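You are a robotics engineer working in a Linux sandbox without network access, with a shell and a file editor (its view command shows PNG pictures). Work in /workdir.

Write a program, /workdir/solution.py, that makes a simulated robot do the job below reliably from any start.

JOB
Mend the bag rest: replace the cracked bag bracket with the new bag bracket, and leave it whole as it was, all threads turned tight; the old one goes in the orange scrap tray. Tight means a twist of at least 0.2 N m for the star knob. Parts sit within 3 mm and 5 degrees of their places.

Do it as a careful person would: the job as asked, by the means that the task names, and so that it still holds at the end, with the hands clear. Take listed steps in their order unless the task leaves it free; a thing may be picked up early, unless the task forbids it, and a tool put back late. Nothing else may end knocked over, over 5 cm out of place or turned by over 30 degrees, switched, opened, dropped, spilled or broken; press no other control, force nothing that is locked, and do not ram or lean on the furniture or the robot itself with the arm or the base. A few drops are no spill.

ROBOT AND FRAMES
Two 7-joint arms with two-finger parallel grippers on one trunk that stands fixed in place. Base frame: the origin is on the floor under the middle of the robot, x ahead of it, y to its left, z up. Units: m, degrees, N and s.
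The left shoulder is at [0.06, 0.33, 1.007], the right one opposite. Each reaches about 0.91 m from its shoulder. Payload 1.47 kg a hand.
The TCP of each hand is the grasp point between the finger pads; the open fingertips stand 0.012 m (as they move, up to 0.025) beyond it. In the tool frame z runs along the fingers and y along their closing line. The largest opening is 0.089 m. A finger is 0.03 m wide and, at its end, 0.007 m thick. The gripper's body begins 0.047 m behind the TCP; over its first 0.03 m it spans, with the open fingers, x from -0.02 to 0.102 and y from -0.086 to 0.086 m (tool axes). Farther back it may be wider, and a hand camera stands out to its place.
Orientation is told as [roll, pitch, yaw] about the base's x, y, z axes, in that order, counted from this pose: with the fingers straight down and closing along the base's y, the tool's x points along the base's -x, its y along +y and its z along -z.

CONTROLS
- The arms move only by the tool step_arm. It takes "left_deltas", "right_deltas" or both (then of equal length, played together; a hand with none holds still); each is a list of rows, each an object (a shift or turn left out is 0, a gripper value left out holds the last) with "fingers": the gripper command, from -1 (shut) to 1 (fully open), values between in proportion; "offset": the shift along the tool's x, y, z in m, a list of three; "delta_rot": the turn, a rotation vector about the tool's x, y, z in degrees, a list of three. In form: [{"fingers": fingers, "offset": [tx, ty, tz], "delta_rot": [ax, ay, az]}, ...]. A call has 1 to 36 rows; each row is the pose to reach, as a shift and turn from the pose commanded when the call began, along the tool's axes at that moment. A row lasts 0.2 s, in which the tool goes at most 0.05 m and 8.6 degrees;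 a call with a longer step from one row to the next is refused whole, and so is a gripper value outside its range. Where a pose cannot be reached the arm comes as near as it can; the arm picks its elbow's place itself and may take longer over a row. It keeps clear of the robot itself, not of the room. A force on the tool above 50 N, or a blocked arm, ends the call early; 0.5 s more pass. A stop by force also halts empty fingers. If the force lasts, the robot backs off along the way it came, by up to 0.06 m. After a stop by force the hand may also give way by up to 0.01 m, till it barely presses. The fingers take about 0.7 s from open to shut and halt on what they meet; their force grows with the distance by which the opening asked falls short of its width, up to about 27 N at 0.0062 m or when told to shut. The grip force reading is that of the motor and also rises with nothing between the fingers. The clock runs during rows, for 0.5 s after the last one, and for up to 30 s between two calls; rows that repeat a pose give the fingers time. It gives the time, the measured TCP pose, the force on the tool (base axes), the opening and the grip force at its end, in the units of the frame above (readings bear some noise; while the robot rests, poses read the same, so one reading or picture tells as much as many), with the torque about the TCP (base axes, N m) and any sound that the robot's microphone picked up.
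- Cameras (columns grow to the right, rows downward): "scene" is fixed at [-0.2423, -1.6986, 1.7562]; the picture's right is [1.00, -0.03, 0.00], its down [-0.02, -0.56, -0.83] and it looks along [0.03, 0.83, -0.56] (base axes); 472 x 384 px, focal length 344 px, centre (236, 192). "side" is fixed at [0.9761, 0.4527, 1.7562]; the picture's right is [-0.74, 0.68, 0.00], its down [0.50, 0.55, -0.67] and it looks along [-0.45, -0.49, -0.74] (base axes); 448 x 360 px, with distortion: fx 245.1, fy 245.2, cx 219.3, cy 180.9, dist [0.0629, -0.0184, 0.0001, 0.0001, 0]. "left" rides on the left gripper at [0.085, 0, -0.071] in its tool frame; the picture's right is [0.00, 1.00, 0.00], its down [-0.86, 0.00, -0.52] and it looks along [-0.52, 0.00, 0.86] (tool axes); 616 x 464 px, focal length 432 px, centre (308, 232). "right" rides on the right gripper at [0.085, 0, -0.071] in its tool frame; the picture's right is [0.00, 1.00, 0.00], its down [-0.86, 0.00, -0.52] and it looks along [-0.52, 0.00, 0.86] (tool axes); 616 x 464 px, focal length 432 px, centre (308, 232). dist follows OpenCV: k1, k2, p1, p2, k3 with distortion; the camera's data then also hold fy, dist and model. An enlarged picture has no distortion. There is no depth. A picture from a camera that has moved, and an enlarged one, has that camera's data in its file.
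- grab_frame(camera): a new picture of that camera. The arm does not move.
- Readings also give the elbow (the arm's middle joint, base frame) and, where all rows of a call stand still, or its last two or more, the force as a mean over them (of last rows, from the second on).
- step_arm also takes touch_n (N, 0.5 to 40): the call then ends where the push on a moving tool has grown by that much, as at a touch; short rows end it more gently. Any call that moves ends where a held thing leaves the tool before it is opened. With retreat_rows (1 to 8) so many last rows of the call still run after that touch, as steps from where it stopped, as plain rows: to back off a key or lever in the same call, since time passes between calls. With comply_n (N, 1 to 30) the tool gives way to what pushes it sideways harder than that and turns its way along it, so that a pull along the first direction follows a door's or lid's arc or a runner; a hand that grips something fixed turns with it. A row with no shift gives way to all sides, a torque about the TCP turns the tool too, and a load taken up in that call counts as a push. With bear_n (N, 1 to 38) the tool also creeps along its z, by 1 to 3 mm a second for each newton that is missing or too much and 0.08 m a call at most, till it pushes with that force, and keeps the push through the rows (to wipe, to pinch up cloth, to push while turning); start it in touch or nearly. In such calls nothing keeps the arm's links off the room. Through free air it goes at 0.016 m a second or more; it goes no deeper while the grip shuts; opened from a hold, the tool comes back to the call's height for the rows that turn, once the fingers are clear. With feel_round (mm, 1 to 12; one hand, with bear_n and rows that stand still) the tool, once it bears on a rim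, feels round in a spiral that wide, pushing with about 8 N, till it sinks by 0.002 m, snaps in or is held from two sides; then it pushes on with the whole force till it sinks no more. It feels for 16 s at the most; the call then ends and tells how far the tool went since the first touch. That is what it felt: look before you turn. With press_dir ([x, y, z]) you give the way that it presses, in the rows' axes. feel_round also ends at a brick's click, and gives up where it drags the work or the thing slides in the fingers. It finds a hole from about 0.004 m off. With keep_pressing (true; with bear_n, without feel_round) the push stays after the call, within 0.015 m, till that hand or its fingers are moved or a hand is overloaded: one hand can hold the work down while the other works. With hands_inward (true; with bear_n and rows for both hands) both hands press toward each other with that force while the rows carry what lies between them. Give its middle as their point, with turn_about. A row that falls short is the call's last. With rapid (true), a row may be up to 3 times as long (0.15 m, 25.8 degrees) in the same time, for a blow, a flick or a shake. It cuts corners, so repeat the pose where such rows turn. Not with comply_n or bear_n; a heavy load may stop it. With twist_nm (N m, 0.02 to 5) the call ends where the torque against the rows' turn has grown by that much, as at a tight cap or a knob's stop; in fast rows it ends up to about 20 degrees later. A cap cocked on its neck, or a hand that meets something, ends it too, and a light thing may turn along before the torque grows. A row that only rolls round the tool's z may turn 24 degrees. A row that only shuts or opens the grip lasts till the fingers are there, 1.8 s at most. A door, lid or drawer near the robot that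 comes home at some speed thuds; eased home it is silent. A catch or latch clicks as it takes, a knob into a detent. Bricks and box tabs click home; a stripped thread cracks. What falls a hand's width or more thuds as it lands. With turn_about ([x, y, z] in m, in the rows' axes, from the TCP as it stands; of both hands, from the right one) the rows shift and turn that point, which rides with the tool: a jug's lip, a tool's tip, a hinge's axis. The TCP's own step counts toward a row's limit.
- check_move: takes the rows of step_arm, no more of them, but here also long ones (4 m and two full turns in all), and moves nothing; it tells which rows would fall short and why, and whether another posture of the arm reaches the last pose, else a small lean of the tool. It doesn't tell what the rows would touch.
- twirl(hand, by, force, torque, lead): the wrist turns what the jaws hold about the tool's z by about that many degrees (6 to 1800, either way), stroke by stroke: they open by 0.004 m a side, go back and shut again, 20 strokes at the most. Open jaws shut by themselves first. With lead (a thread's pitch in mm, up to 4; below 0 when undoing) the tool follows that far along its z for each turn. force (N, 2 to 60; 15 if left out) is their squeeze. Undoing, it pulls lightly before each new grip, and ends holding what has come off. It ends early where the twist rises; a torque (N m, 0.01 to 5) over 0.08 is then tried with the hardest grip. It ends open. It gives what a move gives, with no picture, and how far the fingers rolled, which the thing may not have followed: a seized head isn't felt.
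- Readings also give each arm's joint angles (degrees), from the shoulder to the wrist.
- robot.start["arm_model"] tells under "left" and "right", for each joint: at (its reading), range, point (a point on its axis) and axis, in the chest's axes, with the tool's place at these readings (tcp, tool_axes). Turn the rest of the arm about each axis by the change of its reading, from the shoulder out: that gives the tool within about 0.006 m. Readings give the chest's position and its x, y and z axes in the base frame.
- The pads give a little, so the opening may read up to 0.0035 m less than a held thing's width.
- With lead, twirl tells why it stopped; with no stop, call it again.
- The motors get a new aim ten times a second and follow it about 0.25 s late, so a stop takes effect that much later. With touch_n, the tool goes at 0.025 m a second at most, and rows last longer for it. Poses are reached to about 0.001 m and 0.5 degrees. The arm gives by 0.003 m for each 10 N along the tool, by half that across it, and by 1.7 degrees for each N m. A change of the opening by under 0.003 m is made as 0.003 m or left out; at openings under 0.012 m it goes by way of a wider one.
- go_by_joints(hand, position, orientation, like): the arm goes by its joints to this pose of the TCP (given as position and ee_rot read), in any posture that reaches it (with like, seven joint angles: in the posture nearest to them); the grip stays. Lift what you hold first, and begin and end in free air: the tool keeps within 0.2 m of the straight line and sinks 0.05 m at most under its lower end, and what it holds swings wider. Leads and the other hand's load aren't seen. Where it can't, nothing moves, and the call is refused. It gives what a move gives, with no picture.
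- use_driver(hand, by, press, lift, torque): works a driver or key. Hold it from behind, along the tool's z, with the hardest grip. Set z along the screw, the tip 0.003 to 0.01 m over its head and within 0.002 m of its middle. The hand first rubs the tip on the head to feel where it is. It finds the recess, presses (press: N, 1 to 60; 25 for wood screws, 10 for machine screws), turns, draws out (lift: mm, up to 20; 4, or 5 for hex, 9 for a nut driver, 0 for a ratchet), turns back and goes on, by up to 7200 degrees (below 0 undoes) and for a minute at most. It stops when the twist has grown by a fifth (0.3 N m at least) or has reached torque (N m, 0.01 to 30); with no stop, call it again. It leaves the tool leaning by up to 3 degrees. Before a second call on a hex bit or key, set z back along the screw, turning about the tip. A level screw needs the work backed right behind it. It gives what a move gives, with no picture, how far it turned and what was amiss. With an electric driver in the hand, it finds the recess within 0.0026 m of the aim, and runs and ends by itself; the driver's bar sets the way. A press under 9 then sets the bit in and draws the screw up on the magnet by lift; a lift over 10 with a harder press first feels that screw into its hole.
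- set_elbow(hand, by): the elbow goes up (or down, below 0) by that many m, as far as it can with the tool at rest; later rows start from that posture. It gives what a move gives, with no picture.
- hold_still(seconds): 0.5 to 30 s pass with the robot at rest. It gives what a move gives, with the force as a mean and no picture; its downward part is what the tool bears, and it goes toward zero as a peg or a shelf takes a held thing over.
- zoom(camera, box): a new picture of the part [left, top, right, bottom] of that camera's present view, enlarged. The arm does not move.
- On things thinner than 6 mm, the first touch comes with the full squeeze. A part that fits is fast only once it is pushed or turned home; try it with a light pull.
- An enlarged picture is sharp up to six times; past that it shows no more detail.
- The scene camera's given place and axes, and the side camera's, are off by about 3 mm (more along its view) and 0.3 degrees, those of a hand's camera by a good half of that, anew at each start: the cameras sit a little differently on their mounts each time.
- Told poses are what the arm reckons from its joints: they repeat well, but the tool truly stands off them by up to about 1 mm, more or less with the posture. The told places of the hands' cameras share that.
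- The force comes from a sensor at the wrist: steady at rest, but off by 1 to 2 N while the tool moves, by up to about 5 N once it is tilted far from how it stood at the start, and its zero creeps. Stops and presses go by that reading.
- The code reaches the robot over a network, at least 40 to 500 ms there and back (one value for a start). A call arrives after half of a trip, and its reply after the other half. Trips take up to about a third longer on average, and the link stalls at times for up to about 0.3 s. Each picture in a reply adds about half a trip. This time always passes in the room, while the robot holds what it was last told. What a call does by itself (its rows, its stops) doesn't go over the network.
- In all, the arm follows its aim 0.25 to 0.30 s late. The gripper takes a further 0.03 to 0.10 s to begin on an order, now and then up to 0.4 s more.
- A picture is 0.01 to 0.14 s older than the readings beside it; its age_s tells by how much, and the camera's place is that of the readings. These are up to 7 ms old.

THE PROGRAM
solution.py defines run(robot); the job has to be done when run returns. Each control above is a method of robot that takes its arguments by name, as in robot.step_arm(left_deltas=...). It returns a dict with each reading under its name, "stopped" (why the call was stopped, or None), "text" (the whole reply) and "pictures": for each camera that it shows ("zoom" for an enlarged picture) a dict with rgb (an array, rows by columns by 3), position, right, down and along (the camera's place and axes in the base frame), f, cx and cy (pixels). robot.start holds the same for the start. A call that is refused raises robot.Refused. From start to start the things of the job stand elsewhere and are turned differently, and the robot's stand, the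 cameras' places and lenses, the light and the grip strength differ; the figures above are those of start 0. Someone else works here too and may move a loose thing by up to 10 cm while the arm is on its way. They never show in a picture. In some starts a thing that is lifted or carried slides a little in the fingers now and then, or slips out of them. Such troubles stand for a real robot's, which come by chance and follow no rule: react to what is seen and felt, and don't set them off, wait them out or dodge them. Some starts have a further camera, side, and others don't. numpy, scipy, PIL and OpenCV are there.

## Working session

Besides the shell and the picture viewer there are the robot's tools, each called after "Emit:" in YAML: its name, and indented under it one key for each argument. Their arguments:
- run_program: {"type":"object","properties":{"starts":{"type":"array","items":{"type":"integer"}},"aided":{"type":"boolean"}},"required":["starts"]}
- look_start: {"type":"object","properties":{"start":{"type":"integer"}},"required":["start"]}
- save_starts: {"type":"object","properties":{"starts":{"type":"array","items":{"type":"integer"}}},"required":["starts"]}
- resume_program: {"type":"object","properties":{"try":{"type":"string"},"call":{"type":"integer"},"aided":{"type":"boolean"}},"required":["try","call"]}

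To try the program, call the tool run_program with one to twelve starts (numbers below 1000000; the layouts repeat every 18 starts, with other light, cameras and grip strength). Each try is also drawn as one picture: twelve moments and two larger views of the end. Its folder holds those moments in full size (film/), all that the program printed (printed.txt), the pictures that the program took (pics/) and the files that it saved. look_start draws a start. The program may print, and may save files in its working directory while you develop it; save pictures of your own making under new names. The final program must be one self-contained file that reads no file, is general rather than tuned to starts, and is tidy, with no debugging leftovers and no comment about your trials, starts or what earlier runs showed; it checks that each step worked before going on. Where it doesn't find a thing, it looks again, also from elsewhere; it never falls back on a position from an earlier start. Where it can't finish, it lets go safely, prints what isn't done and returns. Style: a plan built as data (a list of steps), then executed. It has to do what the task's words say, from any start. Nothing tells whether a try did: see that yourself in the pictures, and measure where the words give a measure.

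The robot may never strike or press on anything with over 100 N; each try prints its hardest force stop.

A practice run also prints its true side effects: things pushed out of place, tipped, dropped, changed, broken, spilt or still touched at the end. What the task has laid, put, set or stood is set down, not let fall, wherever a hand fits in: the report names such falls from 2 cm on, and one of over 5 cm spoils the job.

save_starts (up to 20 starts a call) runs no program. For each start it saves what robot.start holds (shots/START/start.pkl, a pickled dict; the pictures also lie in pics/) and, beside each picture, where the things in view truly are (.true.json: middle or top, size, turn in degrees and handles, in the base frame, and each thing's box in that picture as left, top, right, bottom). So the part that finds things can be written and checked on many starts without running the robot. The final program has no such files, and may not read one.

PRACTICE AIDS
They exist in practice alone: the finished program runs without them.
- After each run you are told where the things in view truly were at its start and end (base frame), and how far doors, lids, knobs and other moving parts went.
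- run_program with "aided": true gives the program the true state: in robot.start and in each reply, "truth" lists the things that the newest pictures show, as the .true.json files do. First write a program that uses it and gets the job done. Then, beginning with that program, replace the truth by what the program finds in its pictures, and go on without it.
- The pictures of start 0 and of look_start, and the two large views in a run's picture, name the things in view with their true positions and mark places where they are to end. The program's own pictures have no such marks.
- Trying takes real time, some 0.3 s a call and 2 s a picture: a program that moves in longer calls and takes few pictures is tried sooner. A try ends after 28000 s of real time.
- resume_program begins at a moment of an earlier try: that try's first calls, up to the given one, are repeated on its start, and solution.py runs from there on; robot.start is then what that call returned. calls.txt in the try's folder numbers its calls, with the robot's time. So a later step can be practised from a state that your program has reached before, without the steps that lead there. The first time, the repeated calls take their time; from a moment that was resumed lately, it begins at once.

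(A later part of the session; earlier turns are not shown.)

View /workdir/pics/m1.png

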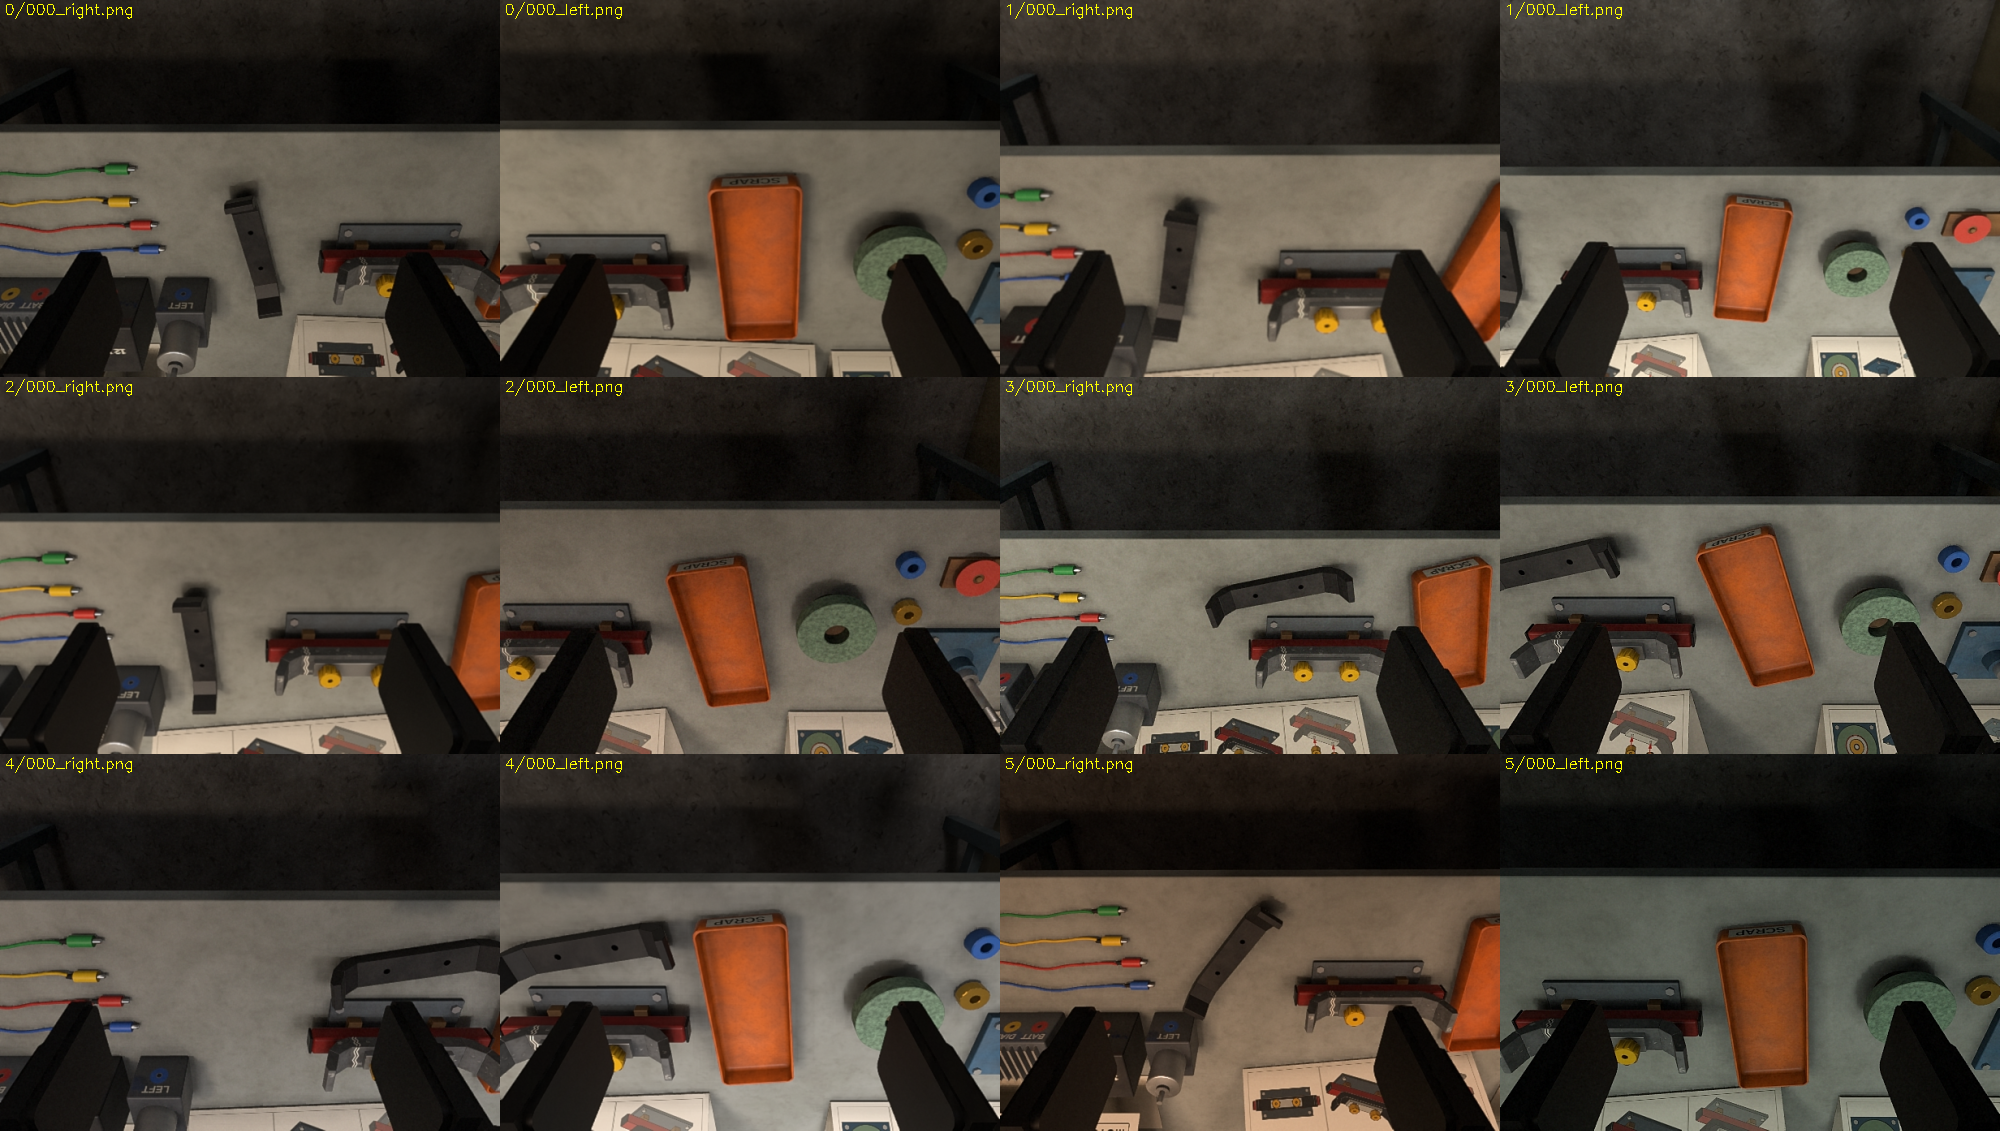

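```bash
cd /workdir && mkdir -p dev && cat > dev/lib0.py <<'E'
import numpy as np
from scipy.spatial.transform import Rotation as Rot
DOWN = np.diag([-1.0, 1.0, -1.0])
def rot_of(rpy): return Rot.from_euler('xyz', rpy, degrees=True).as_matrix() @ DOWN
class Arm:
    def __init__(s, robot, hand):
        s.robot, s.hand = robot, hand
        s.last = robot.start
        s.p = np.array(robot.start[hand+'_position']); s.R = rot_of(robot.start[hand+'_ee_rot'])
    def sync(s, r):
        s.last = r
        s.p = np.array(r[s.hand+'_position']); s.R = rot_of(r[s.hand+'_ee_rot'])
    def go(s, p=None, rpy=None, fingers=None, step=0.04, turn=8.0, **kw):
        p = s.p if p is None else np.array(p, float)
        R = s.R if rpy is None else rot_of(rpy)
        d = s.R.T @ (p - s.p); rv = Rot.from_matrix(s.R.T @ R).as_rotvec(degrees=True)
        n = max(1, int(np.ceil(max(np.linalg.norm(d)/step, np.linalg.norm(rv)/turn))))
        rows = [dict(offset=list(d*k/n), delta_rot=list(rv*k/n)) for k in range(1, n+1)]
        if fingers is not None:
            for r in rows: r['fingers'] = fingers
        r = s.robot.step_arm(**{s.hand+'_deltas': rows}, **kw)
        s.last = r
        if r['stopped']: print('STOP', r['stopped']); s.sync(r)
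        else: s.p, s.R = p, R
        return r
E
cat dev/lib0.py > solution.py; cat >> solution.py <<'E'
def run(robot):
    R = Arm(robot,'right'); L = Arm(robot,'left')
    L.go([0.40,0.33,1.05])
    r = R.go([0.62,0.025,0.97],[0,0,0])
    print(r['text']); print(r.keys(), r['pictures'].keys())
    robot.grab_frame(camera='right')
    r = R.go([0.68,0.025,0.90],[0,0,0])
    robot.grab_frame(camera='right')
    z=robot.zoom(camera='right', box=[154,116,462,348])
    print(z['text'], {k:(v.shape if k=='rgb' else v) for k,v in z['pictures']['zoom'].items()})
    r = R.go([0.70,0.025,0.96],[0,31,0])
    print(r['text'])
    robot.grab_frame(camera='right')
    r = R.go([0.62,0.05,1.0],[0,-30,0])
    print(r['text'])
    robot.grab_frame(camera='right')
    robot.zoom(camera='right', box=[0,0,308,232])
    robot.zoom(camera='right', box=[154,0,462,232])
    robot.zoom(camera='right', box=[308,0,616,232])
    robot.grab_frame(camera='side')
    robot.zoom(camera='scene', box=[340,70,472,200])
E
```

```text
(no output)
```

Emit:
run_program:
  starts: [0]
  aided: true

```text
start 0: the program ran to its end; ended at 10 s after 15 calls; force stops 0; side effects: none; picture: runs/002_start0/film.png
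truly, at the start (base frame, m): new bag bracket middle [0.675, -0.178, 0.765], turned 13.0 degrees; clamp plate middle [0.68, 0.025, 0.802], turned -90.0 degrees; star knob middle [0.68, 0.059, 0.815], turned -90.0 degrees; star knob middle [0.68, -0.009, 0.815], turned -90.0 degrees; cracked bag bracket middle [0.68, 0.025, 0.807], turned -90.0 degrees; scrap top [0.676, 0.224, 0.744], turned 3.0 degrees; orange scrap tray middle [0.676, 0.224, 0.755], turned 3.0 degrees; green grinding wheel middle [0.65, 0.385, 0.78], turned -90.0 degrees; round wooden prop middle [0.65, 0.385, 0.755], turned -90.0 degrees; green plug middle [0.547, -0.354, 0.746], turned 0.0 degrees; reducing bush middle [0.57, 0.475, 0.749], turned -90.0 degrees; yellow plug middle [0.597, -0.36, 0.746], turned 180.0 degrees; red plug middle [0.635, -0.339, 0.746], turned 0.0 degrees; brass hand nut middle [0.645, 0.488, 0.748], turned -90.0 degrees; blue plug middle [0.679, -0.334, 0.746], turned 0.0 degrees
truly, at the end (base frame, m): new bag bracket middle [0.675, -0.178, 0.765], turned 13.0 degrees; clamp plate middle [0.68, 0.025, 0.802], turned -90.0 degrees; star knob middle [0.68, 0.059, 0.815], turned -90.0 degrees; star knob middle [0.68, -0.009, 0.815], turned -90.0 degrees; cracked bag bracket middle [0.68, 0.025, 0.807], turned -90.0 degrees; scrap top [0.676, 0.224, 0.744], turned 3.0 degrees; orange scrap tray middle [0.676, 0.224, 0.755], turned 3.0 degrees; bag rest leaflet middle [0.932, 0.097, 0.873], turned -93.0 degrees; green grinding wheel middle [0.65, 0.385, 0.78], turned -90.0 degrees; round wooden prop middle [0.65, 0.385, 0.755], turned -90.0 degrees; reducing bush middle [0.57, 0.475, 0.749], turned -90.0 degrees; paper blotter middle [0.585, 0.56, 0.758], turned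 -90.0 degrees; brass hand nut middle [0.645, 0.488, 0.748], turned -90.0 degrees; red plug middle [0.635, -0.339, 0.746], turned 0.0 degrees; blue plug middle [0.679, -0.334, 0.746], turned 0.0 degrees; blotter rest middle [0.585, 0.605, 0.751], turned -90.0 degrees
340.0, -20.0]
chest position: [-0.0001, -0.0, 1.007]
chest axes: [[1.0, 0.0, 0.0001], [0.0, 1.0, 0.0], [-0.0001, 0.0, 1.0]]
dict_keys(['stopped', 'text', 't', 'left_position', 'left_ee_rot', 'left_ft_force', 'left_torque', 'left_gripper_width', 'left_grip_force', 'left_joint angles', 'left_elbow', 'right_position', 'right_ee_rot', 'right_ft_force', 'right_torque', 'right_gripper_width', 'right_grip_force', 'right_joint angles', 'right_elbow', "right joints allow a turn about the tool's z of", 'chest position', 'chest axes', 'truth', 'pictures']) dict_keys([])
2.00 times; it has an f, cx and cy of its own {'position': array([0.5882, 0.0247, 0.9782]), 'right': array([2.0e-04, 1.0e+00, 1.6e-03]), 'down': array([ 0.8557, -0.001 ,  0.5175]), 'along': array([ 0.5175,  0.0013, -0.8557]), 'f': 863.2, 'cx': 308.0, 'cy': 232.0, 'age_s': 0.042, 'rgb': (464, 616, 3)}
t: 6.4
left_position: [0.3992, 0.3302, 1.0497]
left_ee_rot: [0.0, 0.0, -0.1]
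left_ft_force: [0.5, -0.3, -0.3]
left_torque: [0.05, 0.07, 0.0]
left_gripper_width: 0.0889
left_grip_force: 0.0
left_joint angles: [62.0, -43.1, -43.9, 127.5, -28.3, 86.9, -151.5]
left_elbow: [0.0109, 0.4992, 1.2472]
right_position: [0.6726, 0.024, 0.9074]
right_ee_rot: [0.1, 0.0, 0.0]
right_ft_force: [0.0, -0.1, 0.1]
right_torque: [0.02, 0.0, 0.0]
right_gripper_width: 0.0889
right_grip_force: 0.1
right_joint angles: [36.5, 69.6, -38.0, 21.0, 35.4, 93.4, -156.3]
right_elbow: [0.3119, -0.184, 1.0702]
right hand out of reach, approached as far as the arm can: row 1 (row 1: the arm is stretched; short by 0.016 m and 8.0 degrees)
right joints allow a turn about the tool's z of: [330.0, -20.0]
chest position: [0.0, -0.0, 1.007]
chest axes: [[1.0, 0.0, 0.0], [0.0, 1.0, 0.0], [0.0, 0.0, 1.0]]
t: 9.1
left_position: [0.3992, 0.3302, 1.0498]
left_ee_rot: [0.0, 0.0, -0.1]
left_ft_force: [-0.1, -0.1, 0.0]
left_torque: [0.03, -0.01, 0.0]
left_gripper_width: 0.0889
left_grip_force: 0.0
left_joint angles: [62.0, -43.1, -43.9, 127.5, -28.3, 86.9, -151.5]
left_elbow: [0.0109, 0.4992, 1.2472]
right_position: [0.5829, 0.0489, 0.9011]
right_ee_rot: [-0.3, -60.9, 0.2]
right_ft_force: [-0.9, 1.2, -0.7]
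right_torque: [-0.1, -0.16, -0.16]
right_gripper_width: 0.0889
right_grip_force: 0.0
right_joint angles: [106.5, 62.6, -67.6, 118.4, 38.8, -2.4, -146.3]
right_elbow: [0.0301, -0.058, 1.1241]
right joints allow a turn about the tool's z of: [350.0, -120.0]
chest position: [0.0, -0.0, 1.007]
chest axes: [[1.0, 0.0, 0.0], [0.0, 1.0, 0.0], [0.0, 0.0, 1.0]]
```

```bash
cd /workdir && ls -R runs/002_start0 | head -60; cat runs/002_start0/calls.txt; head -30 runs/002_start0/printed.txt
```

```text
runs/002_start0:
calls.txt
film
film.png
pics
printed.txt
solution.py

runs/002_start0/film:
00_0s.png
01_0s.png
02_0s.png
03_5s.png
04_5s.png
05_5s.png
06_5s.png
07_5s.png
08_5s.png
09_10s.png
10_10s.png
11_10s.png

runs/002_start0/pics:
000_left.json
000_left.png
000_right.json
000_right.png
000_scene.json
000_scene.png
000_side.json
000_side.png
003_right.json
003_right.png
006_right.json
006_right.png
007_zoom.json
007_zoom.png
009_right.json
009_right.png
011_right.json
011_right.png
012_zoom.json
012_zoom.png
013_zoom.json
013_zoom.png
014_zoom.json
014_zoom.png
015_side.json
015_side.png
016_zoom.json
016_zoom.png
1 1.4 s step_arm
2 3.7 s step_arm
3 3.8 s grab_frame
4 5.2 s step_arm
5 5.3 s grab_frame
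6 5.5 s zoom
7 6.4 s step_arm
8 6.5 s grab_frame
9 9.1 s step_arm
10 9.2 s grab_frame
11 9.3 s zoom
12 9.5 s zoom
13 9.7 s zoom
14 9.8 s grab_frame
15 10.1 s zoom
t: 3.7
left_position: [0.399, 0.3301, 1.0498]
left_ee_rot: [0.0, -0.1, -0.1]
left_ft_force: [0.4, 0.0, -0.1]
left_torque: [0.0, 0.06, 0.0]
left_gripper_width: 0.0889
left_grip_force: 0.0
left_joint angles: [62.0, -43.1, -43.9, 127.5, -28.4, 86.8, -151.5]
left_elbow: [0.0109, 0.4992, 1.2472]
right_position: [0.6199, 0.0257, 0.9708]
right_ee_rot: [-0.1, -0.1, 0.0]
right_ft_force: [-0.3, -0.3, 0.2]
right_torque: [0.04, -0.06, 0.02]
right_gripper_width: 0.0889
right_grip_force: 0.1
right_joint angles: [54.1, 49.8, -45.6, 53.4, 33.0, 87.4, -160.9]
right_elbow: [0.2351, -0.151, 1.1679]
right joints allow a turn about the tool's z of: [340.0, -20.0]
chest position: [-0.0001, -0.0, 1.007]
chest axes: [[1.0, 0.0, 0.0001], [0.0, 1.0, 0.0], [-0.0001, 0.0, 1.0]]
dict_keys(['stopped', 'text', 't', 'left_position', 'left_ee_rot', 'left_ft_force', 'left_torque', 'left_gripper_width', 'left_grip_force', 'left_joint angles', 'left_elbow', 'right_position', 'right_ee_rot', 'right_ft_force', 'right_torque', 'right_gripper_width', 'right_grip_force', 'right_joint angles', 'right_elbow', "right joints allow a turn about the tool's z of", 'chest position', 'chest axes', 'truth', 'pictures']) dict_keys([])
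2.00 times; it has an f, cx and cy of its own {'position': array([0.5882, 0.0247, 0.9782]), 'right': array([2.0e-04, 1.0e+00, 1.6e-03]), 'down': array([ 0.8557, -0.001 ,  0.5175]), 'along': array([ 0.5175,  0.0013, -0.8557]), 'f': 863.2, 'cx': 308.0, 'cy': 232.0, 'age_s': 0.042, 'rgb': (464, 616, 3)}
t: 6.4
left_position: [0.3992, 0.3302, 1.0497]
left_ee_rot: [0.0, 0.0, -0.1]
left_ft_force: [0.5, -0.3, -0.3]
left_torque: [0.05, 0.07, 0.0]
left_gripper_width: 0.0889
left_grip_force: 0.0
left_joint angles: [62.0, -43.1, -43.9, 127.5, -28.3, 86.9, -151.5]
```

View /workdir/runs/002_start0/film.png

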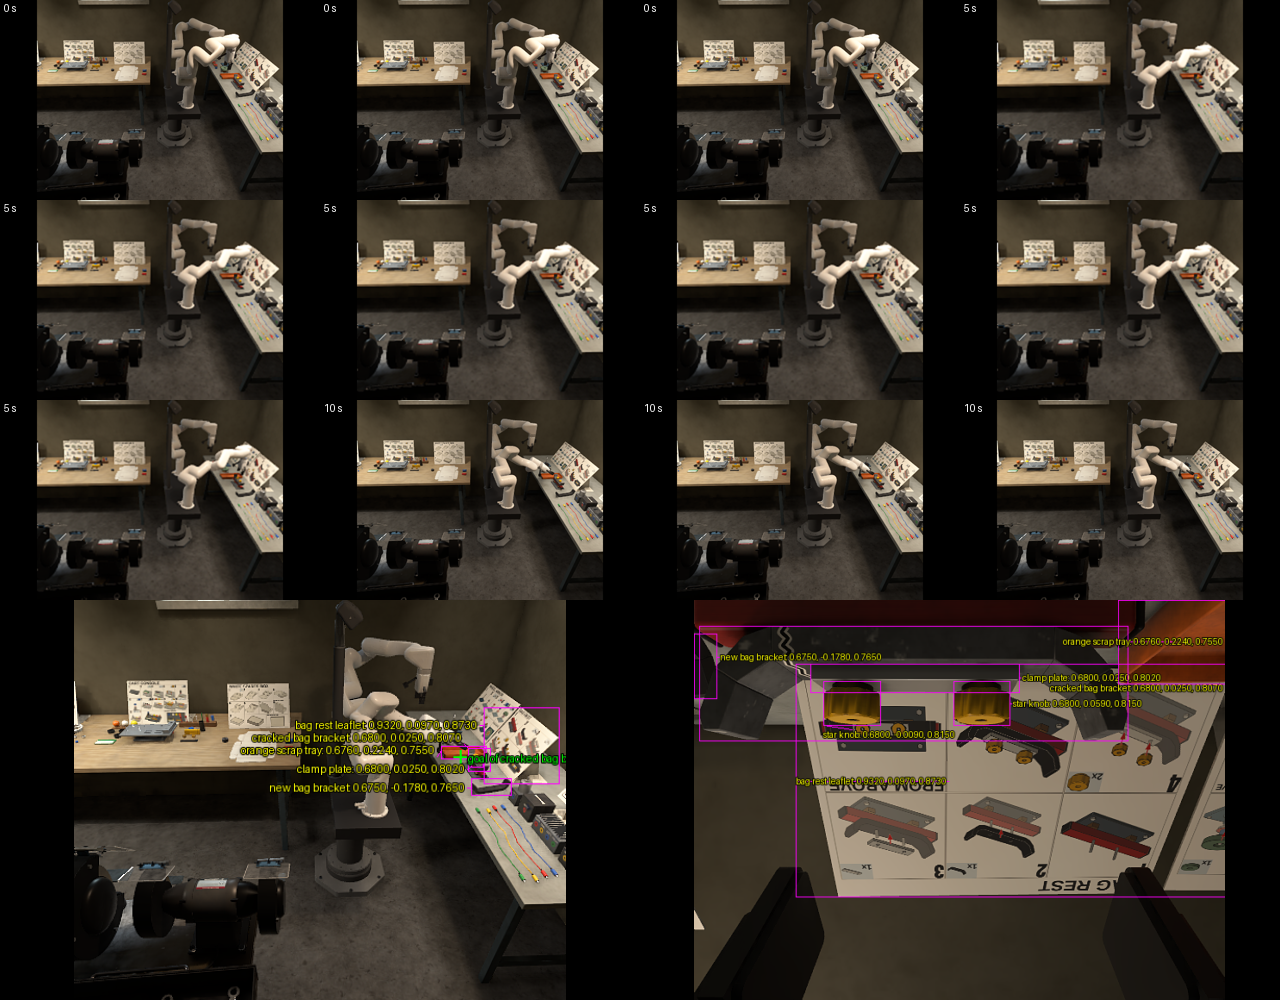

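```bash
cd /workdir && python3 - <<'E'
import cv2,numpy as np
p='runs/002_start0/pics/'
ims=[cv2.rotate(cv2.imread(p+n+'.png'),cv2.ROTATE_180) for n in ['003_right','006_right','007_zoom','011_right','013_zoom','012_zoom']]
ims=[(255*(i/255.)**0.7).astype(np.uint8) for i in ims]
cv2.imwrite('pics/m.png',np.vstack([np.hstack(ims[:3]),np.hstack(ims[3:])]))
E
```

```text
(no output)
```

View /workdir/pics/m.png

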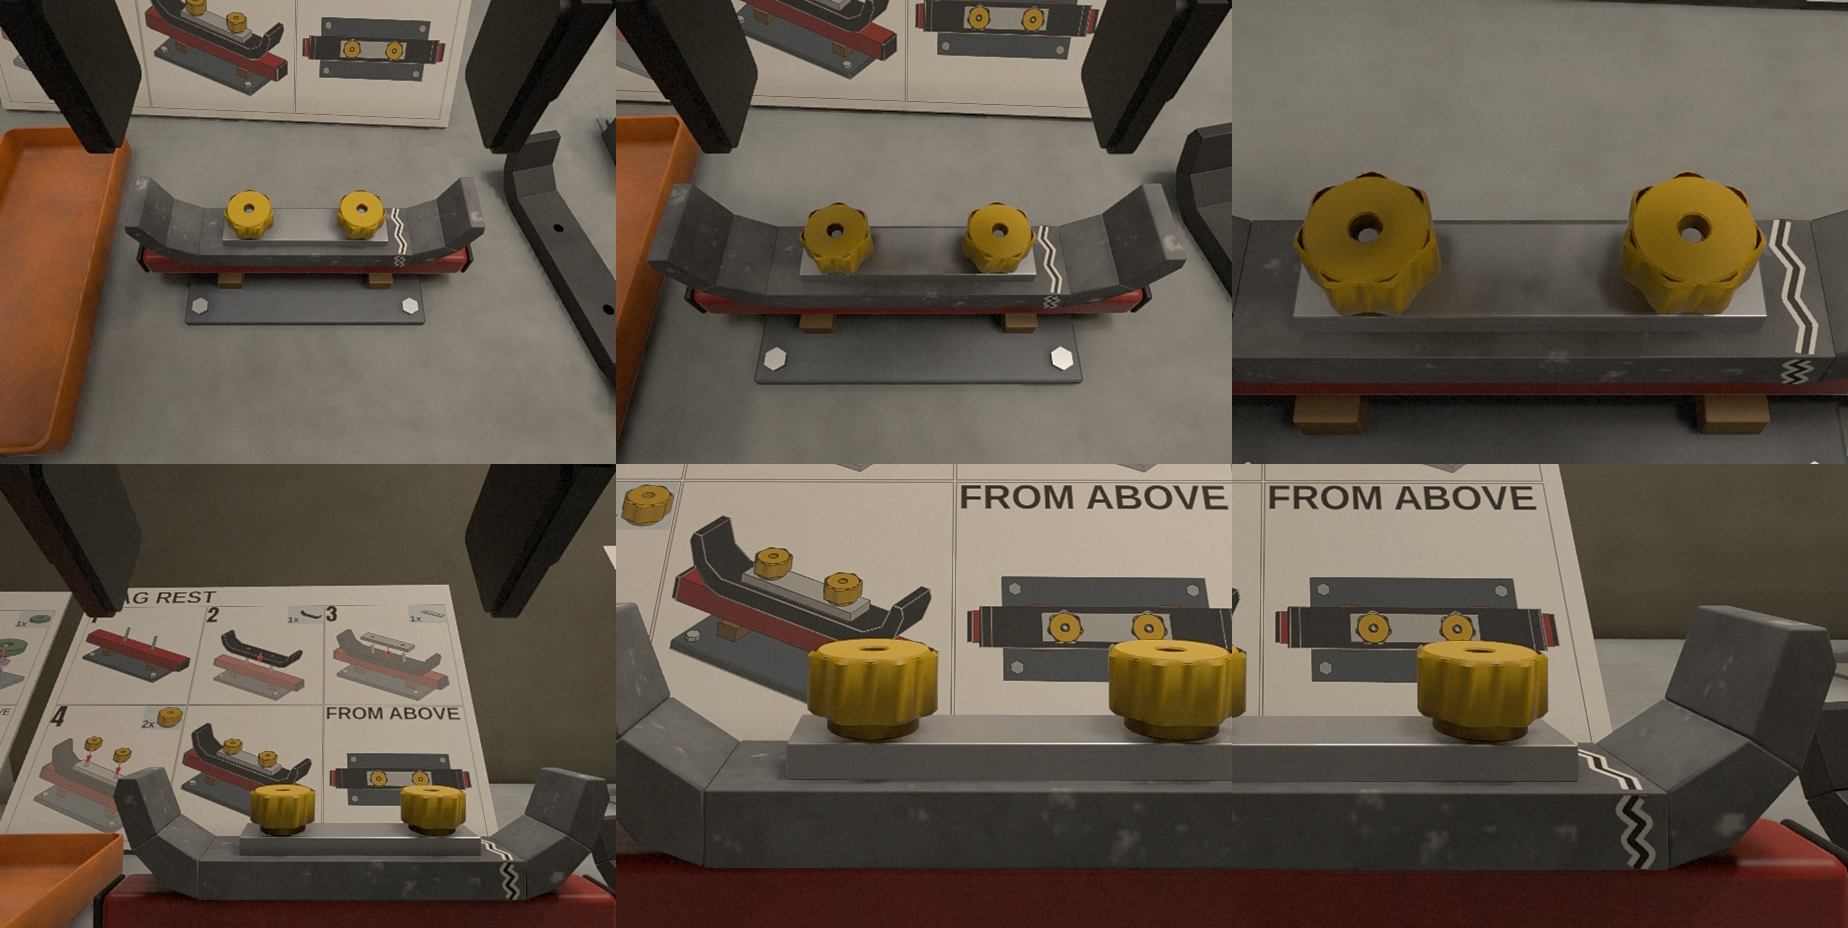

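```bash
cd /workdir && cat > dev/lib0.py <<'E'
import numpy as np, json
from scipy.spatial.transform import Rotation as Rot
DOWN = np.diag([-1.0, 1.0, -1.0])
def rot_of(rpy): return Rot.from_euler('xyz', rpy, degrees=True).as_matrix() @ DOWN
def fing(w): return float(np.clip(2*w/0.089-1,-1,1))
class Arm:
    def __init__(s, robot, hand):
        s.robot, s.hand = robot, hand
        s.sync(robot.start)
    def sync(s, r):
        s.last = r
        s.p = np.array(r[s.hand+'_position']); s.R = rot_of(r[s.hand+'_ee_rot'])
        return r
    def show(s, tag=''):
        r=s.last; h=s.hand
        extra=[l for l in r['text'].split('\n') if not l.startswith(('left_','right_','chest','t:','truth'))]
        print(tag, 't',r['t'], r[h+'_position'], r[h+'_ee_rot'], 'F',r[h+'_ft_force'],'T',r[h+'_torque'],'w',r[h+'_gripper_width'],r[h+'_grip_force'],'j7',r[h+'_joint angles'][6], r['stopped'], extra)
    def go(s, p=None, rpy=None, w=None, step=0.04, turn=8.0, hold=0, **kw):
        p = s.p if p is None else np.array(p, float)
        R = s.R if rpy is None else rot_of(rpy)
        d = s.R.T @ (p - s.p); rv = Rot.from_matrix(s.R.T @ R).as_rotvec(degrees=True)
        n = max(1, int(np.ceil(max(np.linalg.norm(d)/step, np.linalg.norm(rv)/turn))))
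        rows = [dict(offset=list(d*min(k,n)/n), delta_rot=list(rv*min(k,n)/n)) for k in range(1, n+1+hold)]
        if w is not None:
            for r in rows: r['fingers'] = fing(w)
        return s.sync(s.robot.step_arm(**{s.hand+'_deltas': rows}, **kw))
    def by(s, d, **kw): return s.go(s.p+np.array(d), **kw)
    def grip(s, w):
        return s.sync(s.robot.step_arm(**{s.hand+'_deltas': [dict(fingers=fing(w))]}))
    def twirl(s, **kw): return s.sync(s.robot.twirl(hand=s.hand, **kw))
    def still(s, t=0.5): return s.sync(s.robot.hold_still(seconds=t))
def truth(r, name):
    t=r['truth']; t=t['things'] if isinstance(t,dict) else t
    return [x for x in t if x['name']==name]
def tshow(r,*names):
    for n in names:
        print('   TRUE',n,[(x['centre'],x['yaw'],x['tilt']) for x in truth(r,n)])
E
cat dev/lib0.py > solution.py; cat >> solution.py <<'E'
def run(robot):
    R = Arm(robot,'right'); L = Arm(robot,'left')
    L.go([0.40,0.33,1.05])
    R.go([0.56,-0.10,0.80],[0,0,0]); R.show()
    R.still(); R.show('still')
    for w in (0.089,0.06,0.045,0.036,0.026,0.0):
        R.go([0.56,-0.10,0.775],[0,0,0]); R.grip(w); R.show('pre')
        R.by([0,0,-0.03],step=0.002,touch_n=3); R.show(f'touch {w}')
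        R.still(); R.show('still')
    R.go([0.56,-0.10,0.88],[0,0,0],w=0.045)
    R.go([0.68,-0.109,0.88],[0,0,0]); R.show()
    R.go([0.68,-0.109,0.836],[0,0,0],step=0.01); R.show()
    robot.grab_frame(camera='right')
    R.twirl(by=-360,lead=-1.0); R.show('tw')
    print(R.last['text'])
    r=robot.grab_frame(camera='right'); tshow(r,'star knob')
    print(r['truth'])
E
```

```text
(no output)
```

Emit:
run_program:
  starts: [2]
  aided: true

```text
start 2: the program ran to its end; ended at 94 s after 33 calls; force stops 0; side effects: none; picture: runs/003_start2/film.png
truly, at the start (base frame, m): new bag bracket middle [0.692, -0.284, 0.765], turned -178.0 degrees; clamp plate middle [0.68, -0.075, 0.802], turned -90.0 degrees; star knob middle [0.68, -0.041, 0.815], turned -90.0 degrees; star knob middle [0.68, -0.109, 0.815], turned -90.0 degrees; cracked bag bracket middle [0.68, -0.075, 0.807], turned -90.0 degrees; scrap top [0.689, 0.139, 0.744], turned 9.0 degrees; green grinding wheel middle [0.65, 0.285, 0.78], turned -90.0 degrees; round wooden prop middle [0.65, 0.285, 0.755], turned -90.0 degrees; reducing bush middle [0.57, 0.375, 0.749], turned -90.0 degrees; orange scrap tray middle [0.689, 0.139, 0.755], turned 9.0 degrees; green plug middle [0.547, -0.454, 0.746], turned 0.0 degrees; brass hand nut middle [0.645, 0.388, 0.748], turned -90.0 degrees; yellow plug middle [0.596, -0.46, 0.746], turned 180.0 degrees; paper blotter middle [0.585, 0.46, 0.758], turned -90.0 degrees; red plug middle [0.635, -0.439, 0.746], turned 0.0 degrees
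truly, at the end (base frame, m): new bag bracket middle [0.692, -0.284, 0.765], turned -178.0 degrees; clamp plate middle [0.68, -0.075, 0.802], turned -90.0 degrees; star knob middle [0.68, -0.041, 0.815], turned -90.0 degrees; star knob middle [0.68, -0.109, 0.816], turned -90.0 degrees; cracked bag bracket middle [0.68, -0.075, 0.807], turned -90.0 degrees; scrap top [0.689, 0.139, 0.744], turned 9.0 degrees; orange scrap tray middle [0.689, 0.139, 0.755], turned 9.0 degrees; bag rest leaflet middle [0.974, -0.163, 0.873], turned -83.0 degrees; reducing bush middle [0.57, 0.375, 0.749], turned -90.0 degrees; paper blotter middle [0.585, 0.46, 0.758], turned -90.0 degrees; green grinding wheel middle [0.65, 0.285, 0.78], turned -90.0 degrees; round wooden prop middle [0.65, 0.285, 0.755], turned -90.0 degrees; brass hand nut middle [0.645, 0.388, 0.748], turned -90.0 degrees; blotter rest middle [0.585, 0.505, 0.751], turned -90.0 degrees; paper blotter middle [0.585, 0.55, 0.758], turned -90.0 degrees
0.01]
right_gripper_width: 0.0387
right_grip_force: 0.1
right_joint angles: [34.1, 47.4, -22.4, 72.0, 18.2, 64.3, 11.4]
right_elbow: [0.2771, -0.2071, 1.1699]
chest position: [-0.0002, 0.0, 1.0071]
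chest axes: [[1.0, 0.0, 0.0], [0.0, 1.0, 0.0], [0.0, 0.0, 1.0]]
fingers rolled: -360.0
strokes: 5
   TRUE star knob [([0.68, -0.041, 0.815], -90.0, 0), ([0.68, -0.109, 0.816], -90.0, 0)]
[{'name': 'new bag bracket', 'centre': [0.692, -0.284, 0.765], 'size': [0.208, 0.036, 0.05], 'yaw': -178.0, 'tilt': 0, 'foot_top_z': [0.74, 0.79]}, {'name': 'clamp plate', 'centre': [0.68, -0.075, 0.802], 'size': [0.104, 0.024, 0.008], 'yaw': -90.0, 'tilt': 0, 'foot_top_z': [0.798, 0.806]}, {'name': 'star knob', 'centre': [0.68, -0.041, 0.815], 'size': [0.026, 0.026, 0.018], 'yaw': -90.0, 'tilt': 0, 'foot_top_z': [0.806, 0.824]}, {'name': 'star knob', 'centre': [0.68, -0.109, 0.816], 'size': [0.026, 0.026, 0.018], 'yaw': -90.0, 'tilt': 0, 'foot_top_z': [0.807, 0.825]}, {'name': 'cracked bag bracket', 'centre': [0.68, -0.075, 0.807], 'size': [0.208, 0.036, 0.05], 'yaw': -90.0, 'tilt': 0, 'foot_top_z': [0.782, 0.832]}, {'name': 'scrap', 'top': [0.689, 0.139, 0.744], 'size': [0.244, 0.094], 'yaw': 9.0}, {'name': 'orange scrap tray', 'centre': [0.689, 0.139, 0.755], 'size': [0.25, 0.1, 0.03], 'yaw': 9.0, 'tilt': 0, 'foot_top_z': [0.74, 0.77]}, {'name': 'bag rest leaflet', 'centre': [0.974, -0.163, 0.873], 'size': [0.42, 0.193, 0.265], 'yaw': -83.0, 'tilt': 0, 'foot_top_z': [0.74, 1.005]}, {'name': 'reducing bush', 'centre': [0.57, 0.375, 0.749], 'size': [0.031, 0.031, 0.019], 'yaw': -90.0, 'tilt': 0, 'foot_top_z': [0.74, 0.759]}, {'name': 'paper blotter', 'centre': [0.585, 0.46, 0.758], 'size': [0.054, 0.054, 0.001], 'yaw': -90.0, 'tilt': 0, 'foot_top_z': [0.758, 0.759]}, {'name': 'green grinding wheel', 'centre': [0.65, 0.285, 0.78], 'size': [0.1, 0.1, 0.02], 'yaw': -90.0, 'tilt': 0, 'foot_top_z': [0.77, 0.79]}, {'name': 'round wooden prop', 'centre': [0.65, 0.285, 0.755], 'size': [0.058, 0.058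, 0.03], 'yaw': -90.0, 'tilt': 0, 'foot_top_z': [0.74, 0.77]}, {'name': 'brass hand nut', 'centre': [0.645, 0.388, 0.748], 'size': [0.035, 0.035, 0.017], 'yaw': -90.0, 'tilt': 0, 'foot_top_z': [0.74, 0.757]}, {'name': 'blotter rest', 'centre': [0.585, 0.505, 0.751], 'size': [0.16, 0.044, 0.022], 'yaw': -90.0, 'tilt': 0, 'foot_top_z': [0.74, 0.762]}, {'name': 'paper blotter', 'centre': [0.585, 0.55, 0.758], 'size': [0.054, 0.054, 0.001], 'yaw': -90.0, 'tilt': 0, 'foot_top_z': [0.758, 0.759]}]
```

```bash
cd /workdir && cut -c1-330 $(ls -d runs/* | tail -1)/printed.txt
```

```text
 t 4.5 [0.5603, -0.1003, 0.8003] [-0.2, 0.1, -0.1] F [0.1, 0.0, 0.4] T [0.0, -0.02, 0.0] w 0.0889 0.1 j7 -170.5 None ["right joints allow a turn about the tool's z of: [360.0, -50.0]"]
still t 5.7 [0.5597, -0.1003, 0.7999] [0.0, 0.0, 0.0] F [0.0, 0.0, 0.1] T [0.0, -0.01, 0.01] w 0.0889 0.1 j7 -170.6 None []
pre t 7.4 [0.5602, -0.0998, 0.7748] [0.0, 0.0, 0.0] F [-0.1, 0.4, -0.2] T [-0.05, -0.02, 0.0] w 0.0889 0.0 j7 -169.9 None ["right joints allow a turn about the tool's z of: [360.0, -50.0]"]
touch 0.089 t 10.8 [0.56, -0.099, 0.7536] [0.0, 0.0, 0.0] F [-0.5, -0.3, 0.4] T [0.04, -0.04, 0.01] w 0.0889 0.1 j7 -167.5 stopped in row 13 (right hand): the force on the tool changed by as much as was asked; the commanded pose now lies on the row's line, as far along as the tool got ["right joints allow a turn about the tool's
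still t 12.0 [0.5607, -0.1, 0.7537] [-0.1, 0.0, 0.0] F [-0.3, 0.0, 0.0] T [-0.01, -0.04, 0.01] w 0.0889 0.0 j7 -167.5 None []
pre t 14.2 [0.5601, -0.1, 0.775] [-0.1, 0.0, 0.0] F [-0.1, 0.1, 0.0] T [-0.01, -0.02, 0.0] w 0.0601 0.1 j7 -166.5 None ["right joints allow a turn about the tool's z of: [360.0, -50.0]"]
touch 0.06 t 16.6 [0.5594, -0.0997, 0.7625] [0.0, 0.0, -0.1] F [0.1, 0.2, 0.2] T [-0.02, -0.03, 0.0] w 0.0601 0.0 j7 -166.7 stopped in row 9 (right hand): the force on the tool changed by as much as was asked; the commanded pose now lies on the row's line, as far along as the tool got ["right joints allow a turn about the tool's
still t 17.7 [0.5594, -0.0997, 0.7625] [0.0, 0.0, 0.0] F [-0.2, 0.2, 0.3] T [-0.01, -0.04, 0.01] w 0.0601 0.2 j7 -166.7 None []
pre t 19.6 [0.5601, -0.1004, 0.7745] [-0.1, 0.0, 0.0] F [-0.5, -0.1, 0.0] T [0.01, -0.07, 0.01] w 0.0449 0.1 j7 -166.3 None ["right joints allow a turn about the tool's z of: [360.0, -50.0]"]
touch 0.045 t 21.8 [0.5601, -0.0996, 0.7652] [-0.1, 0.0, 0.0] F [-0.3, 0.0, 0.3] T [-0.01, -0.08, 0.0] w 0.0449 0.1 j7 -166.4 stopped in row 7 (right hand): the force on the tool changed by as much as was asked; the commanded pose now lies on the row's line, as far along as the tool got ["right joints allow a turn about the tool
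still t 22.9 [0.5601, -0.0996, 0.7652] [-0.1, 0.0, 0.0] F [-0.6, 0.2, 0.1] T [-0.02, -0.08, 0.01] w 0.0449 0.0 j7 -166.4 None []
pre t 24.9 [0.5602, -0.1008, 0.7744] [-0.1, 0.0, 0.0] F [-0.2, 0.0, 0.0] T [0.0, -0.03, 0.0] w 0.0361 0.0 j7 -166.1 None ["right joints allow a turn about the tool's z of: [360.0, -50.0]"]
touch 0.036 t 26.9 [0.5604, -0.1, 0.7659] [0.0, 0.0, 0.0] F [-0.4, 0.1, 0.0] T [-0.02, -0.07, 0.0] w 0.0361 0.1 j7 -166.2 stopped in row 7 (right hand): the force on the tool changed by as much as was asked; the commanded pose now lies on the row's line, as far along as the tool got ["right joints allow a turn about the tool's z
still t 28.1 [0.5604, -0.0998, 0.7659] [-0.1, 0.0, 0.0] F [-0.4, 0.0, 0.3] T [-0.02, -0.07, 0.01] w 0.0361 0.1 j7 -166.2 None []
pre t 30.0 [0.5596, -0.1001, 0.7749] [0.4, 0.2, 0.0] F [-0.3, -0.1, 0.1] T [0.01, -0.04, 0.01] w 0.026 0.1 j7 -166.3 None ["right joints allow a turn about the tool's z of: [360.0, -50.0]"]
touch 0.026 t 32.0 [0.5599, -0.1001, 0.7664] [0.3, 0.2, 0.0] F [-0.4, 0.0, 0.1] T [-0.03, -0.03, 0.0] w 0.026 0.1 j7 -166.5 stopped in row 7 (right hand): the force on the tool changed by as much as was asked; the commanded pose now lies on the row's line, as far along as the tool got ["right joints allow a turn about the tool's
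still t 33.1 [0.56, -0.1001, 0.7664] [0.4, 0.2, 0.0] F [-0.4, 0.1, -0.1] T [-0.03, -0.05, 0.0] w 0.026 0.0 j7 -166.5 None []
pre t 35.2 [0.5597, -0.1008, 0.7745] [-0.1, 0.0, 0.0] F [-0.4, 0.2, -0.1] T [-0.03, -0.06, 0.0] w 0.0 21.6 j7 -165.6 None ["right joints allow a turn about the tool's z of: [360.0, -50.0]"]
touch 0.0 t 37.3 [0.56, -0.1006, 0.7658] [-0.1, 0.0, 0.0] F [-0.3, 0.0, 0.4] T [0.02, -0.07, 0.01] w 0.0 21.3 j7 -165.8 stopped in row 7 (right hand): the force on the tool changed by as much as was asked; the commanded pose now lies on the row's line, as far along as the tool got ["right joints allow a turn about the tool's z o
still t 38.5 [0.56, -0.1007, 0.7658] [-0.1, 0.0, 0.0] F [-0.5, 0.0, 0.3] T [0.03, -0.06, 0.01] w 0.0 20.8 j7 -165.9 None []
 t 41.3 [0.6802, -0.1084, 0.879] [-0.1, 0.1, 0.1] F [0.0, 0.0, -0.3] T [0.0, -0.03, 0.01] w 0.0451 0.1 j7 -167.5 None ["right joints allow a turn about the tool's z of: [360.0, -10.0]"]
 t 43.0 [0.6807, -0.1084, 0.8368] [-0.1, 0.0, 0.0] F [-0.2, 0.0, 0.2] T [0.01, -0.03, 0.01] w 0.0451 0.0 j7 -167.7 None ["right joints allow a turn about the tool's z of: [360.0, -10.0]"]
tw t 94.2 [0.6803, -0.1088, 0.8386] [0.1, -0.3, 179.0] F [-0.4, -0.3, -0.3] T [0.04, -0.06, 0.01] w 0.0387 0.1 j7 11.4 None ['fingers rolled: -360.0', 'strokes: 5']
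t: 94.2
left_position: [0.3998, 0.3291, 1.0499]
left_ee_rot: [0.0, 0.0, 0.0]
left_ft_force: [-0.2, 0.2, -0.2]
left_mean force: [-0.25, 0.14, -0.26]
left_torque: [-0.02, -0.02, 0.0]
left_gripper_width: 0.0889
left_grip_force: 0.0
left_joint angles: [55.1, -38.9, -40.3, 127.9, -24.1, 84.2, -155.7]
left_elbow: [0.0009, 0.4751, 1.2601]
right_position: [0.6803, -0.1088, 0.8386]
right_ee_rot: [0.1, -0.3, 179.0]
right_ft_force: [-0.4, -0.3, -0.3]
right_mean force: [-0.36, -0.23, -0.3]
right_torque: [0.04, -0.06, 0.01]
right_gripper_width: 0.0387
right_grip_force: 0.1
right_joint angles: [34.1, 47.4, -22.4, 72.0, 18.2, 64.3, 11.4]
right_elbow: [0.2771, -0.2071, 1.1699]
chest position: [-0.0002, 0.0, 1.0071]
chest axes: [[1.0, 0.0, 0.0], [0.0, 1.0, 0.0], [0.0, 0.0, 1.0]]
fingers rolled: -360.0
strokes: 5
   TRUE star knob [([0.68, -0.041, 0.815], -90.0, 0), ([0.68, -0.109, 0.816], -90.0, 0)]
[{'name': 'new bag bracket', 'centre': [0.692, -0.284, 0.765], 'size': [0.208, 0.036, 0.05], 'yaw': -178.0, 'tilt': 0, 'foot_top_z': [0.74, 0.79]}, {'name': 'clamp plate', 'centre': [0.68, -0.075, 0.802], 'size': [0.104, 0.024, 0.008], 'yaw': -90.0, 'tilt': 0, 'foot_top_z': [0.798, 0.806]}, {'name': 'star knob', 'centre': [0.68,
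```

```bash
cd /workdir && cat dev/lib0.py > solution.py; cat >> solution.py <<'E'
def run(robot):
    R = Arm(robot,'right'); L = Arm(robot,'left')
    L.go([0.40,0.33,1.05])
    R.go([0.56,-0.10,0.90],[0,0,0],w=0.045)
    R.go([0.68,-0.109,0.88],[0,0,-90]); R.show()
    R.go([0.68,-0.109,0.836],[0,0,-90],step=0.01); R.show()
    for i in range(4):
        R.twirl(by=-1800,lead=-1.0); R.show('tw')
        r=robot.grab_frame(camera='right'); tshow(r,'star knob')
        if R.last['right_gripper_width']<0.03: break
    R.by([0,0,0.02],step=0.005); R.show()
    r=robot.grab_frame(camera='right'); tshow(r,'star knob')
    robot.zoom(camera='right', box=[154,200,462,432])
E
```

```text
(no output)
```

Emit:
run_program:
  starts: [2]
  aided: true

```text
start 2: the program ran to its end; ended at 190 s after 13 calls; force stops 0; side effects: bb knob1 is still touched; picture: runs/004_start2/film.png
truly, at the start (base frame, m): new bag bracket middle [0.692, -0.284, 0.765], turned -178.0 degrees; clamp plate middle [0.68, -0.075, 0.802], turned -90.0 degrees; star knob middle [0.68, -0.041, 0.815], turned -90.0 degrees; star knob middle [0.68, -0.109, 0.815], turned -90.0 degrees; cracked bag bracket middle [0.68, -0.075, 0.807], turned -90.0 degrees; scrap top [0.689, 0.139, 0.744], turned 9.0 degrees; green grinding wheel middle [0.65, 0.285, 0.78], turned -90.0 degrees; round wooden prop middle [0.65, 0.285, 0.755], turned -90.0 degrees; reducing bush middle [0.57, 0.375, 0.749], turned -90.0 degrees; orange scrap tray middle [0.689, 0.139, 0.755], turned 9.0 degrees; green plug middle [0.547, -0.454, 0.746], turned 0.0 degrees; brass hand nut middle [0.645, 0.388, 0.748], turned -90.0 degrees; yellow plug middle [0.596, -0.46, 0.746], turned 180.0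 degrees; paper blotter middle [0.585, 0.46, 0.758], turned -90.0 degrees; red plug middle [0.635, -0.439, 0.746], turned 0.0 degrees
truly, at the end (base frame, m): new bag bracket middle [0.692, -0.284, 0.765], turned -178.0 degrees; clamp plate middle [0.68, -0.075, 0.802], turned -90.0 degrees; star knob middle [0.68, -0.041, 0.815], turned -90.0 degrees; star knob middle [0.68, -0.11, 0.846], turned 4.0 degrees; cracked bag bracket middle [0.68, -0.075, 0.807], turned -90.0 degrees; scrap top [0.689, 0.139, 0.744], turned 9.0 degrees; orange scrap tray middle [0.689, 0.139, 0.755], turned 9.0 degrees; bag rest leaflet middle [0.974, -0.163, 0.873], turned -83.0 degrees; reducing bush middle [0.57, 0.375, 0.749], turned -90.0 degrees; paper blotter middle [0.585, 0.46, 0.758], turned -90.0 degrees; green grinding wheel middle [0.65, 0.285, 0.78], turned -90.0 degrees; round wooden prop middle [0.65, 0.285, 0.755], turned -90.0 degrees; brass hand nut middle [0.645, 0.388, 0.748], turned -90.0 degrees; blotter rest middle [0.585, 0.505, 0.751], turned -90.0 degrees; paper blotter middle [0.585, 0.55, 0.758], turned -90.0 degrees
 t 7.4 [0.6805, -0.1091, 0.8794] [0.2, 0.0, -90.1] F [-0.1, 0.5, -0.3] T [-0.07, -0.02, 0.0] w 0.0449 0.1 j7 -91.6 None ["right joints allow a turn about the tool's z of: [270.0, -90.0]"]
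 t 9.1 [0.68, -0.1088, 0.8367] [0.2, 0.1, -89.8] F [-0.1, 0.4, 0.3] T [-0.04, -0.01, 0.02] w 0.0449 0.0 j7 -92.8 None ["right joints allow a turn about the tool's z of: [270.0, -90.0]"]
tw t 82.8 [0.6798, -0.1085, 0.8399] [0.5, -0.6, -19.9] F [-0.4, -0.3, -0.2] T [0.05, -0.06, 0.0] w 0.0387 0.1 j7 -133.9 None ['fingers rolled: -970.0', 'strokes: 6']
   TRUE star knob [([0.68, -0.041, 0.815], -90.0, 0), ([0.68, -0.109, 0.818], 158.0, 0)]
tw t 156.6 [0.6803, -0.1087, 0.8432] [0.3, -0.9, 10.6] F [-0.1, -0.1, -0.2] T [0.02, -0.02, 0.01] w 0.0387 0.0 j7 -157.9 None ['fingers rolled: -930.0', 'strokes: 6']
   TRUE star knob [([0.68, -0.041, 0.815], -90.0, 0), ([0.68, -0.109, 0.82], 6.0, 0)]
tw t 187.1 [0.6796, -0.1098, 0.8488] [0.8, -1.2, 10.6] F [-0.1, -0.2, -0.5] T [0.04, 0.0, 0.01] w 0.0255 26.0 j7 -157.7 it has come off its thread and is still held ['fingers rolled: -360.0', 'strokes: 3', 'stopped: it has come off its thread and is still held']
   TRUE star knob [([0.68, -0.041, 0.815], -90.0, 0), ([0.68, -0.11, 0.826], 4.0, 1)]
 t 189.0 [0.6796, -0.1091, 0.8692] [0.8, -1.2, 10.6] F [-0.4, -0.2, -0.5] T [0.04, -0.05, 0.01] w 0.0255 25.5 j7 -158.1 None ["right joints allow a turn about the tool's z of: [360.0, -20.0]"]
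   TRUE star knob [([0.68, -0.041, 0.815], -90.0, 0), ([0.68, -0.109, 0.846], 4.0, 1)]
```

```bash
cd /workdir; cat $(ls -d runs/* | tail -1)/calls.txt; ls $(ls -d runs/* | tail -1)/pics
```

```text
1 2.2 s step_arm
2 4.3 s step_arm
3 7.4 s step_arm
4 9.1 s step_arm
5 82.8 s twirl
6 82.9 s grab_frame
7 156.6 s twirl
8 156.7 s grab_frame
9 187.1 s twirl
10 187.2 s grab_frame
11 189.0 s step_arm
12 189.1 s grab_frame
13 189.4 s zoom
000_left.json
000_left.png
000_right.json
000_right.png
000_scene.json
000_scene.png
000_side.json
000_side.png
008_right.json
008_right.png
011_right.json
011_right.png
014_right.json
014_right.png
016_right.json
016_right.png
017_zoom.json
017_zoom.png
```

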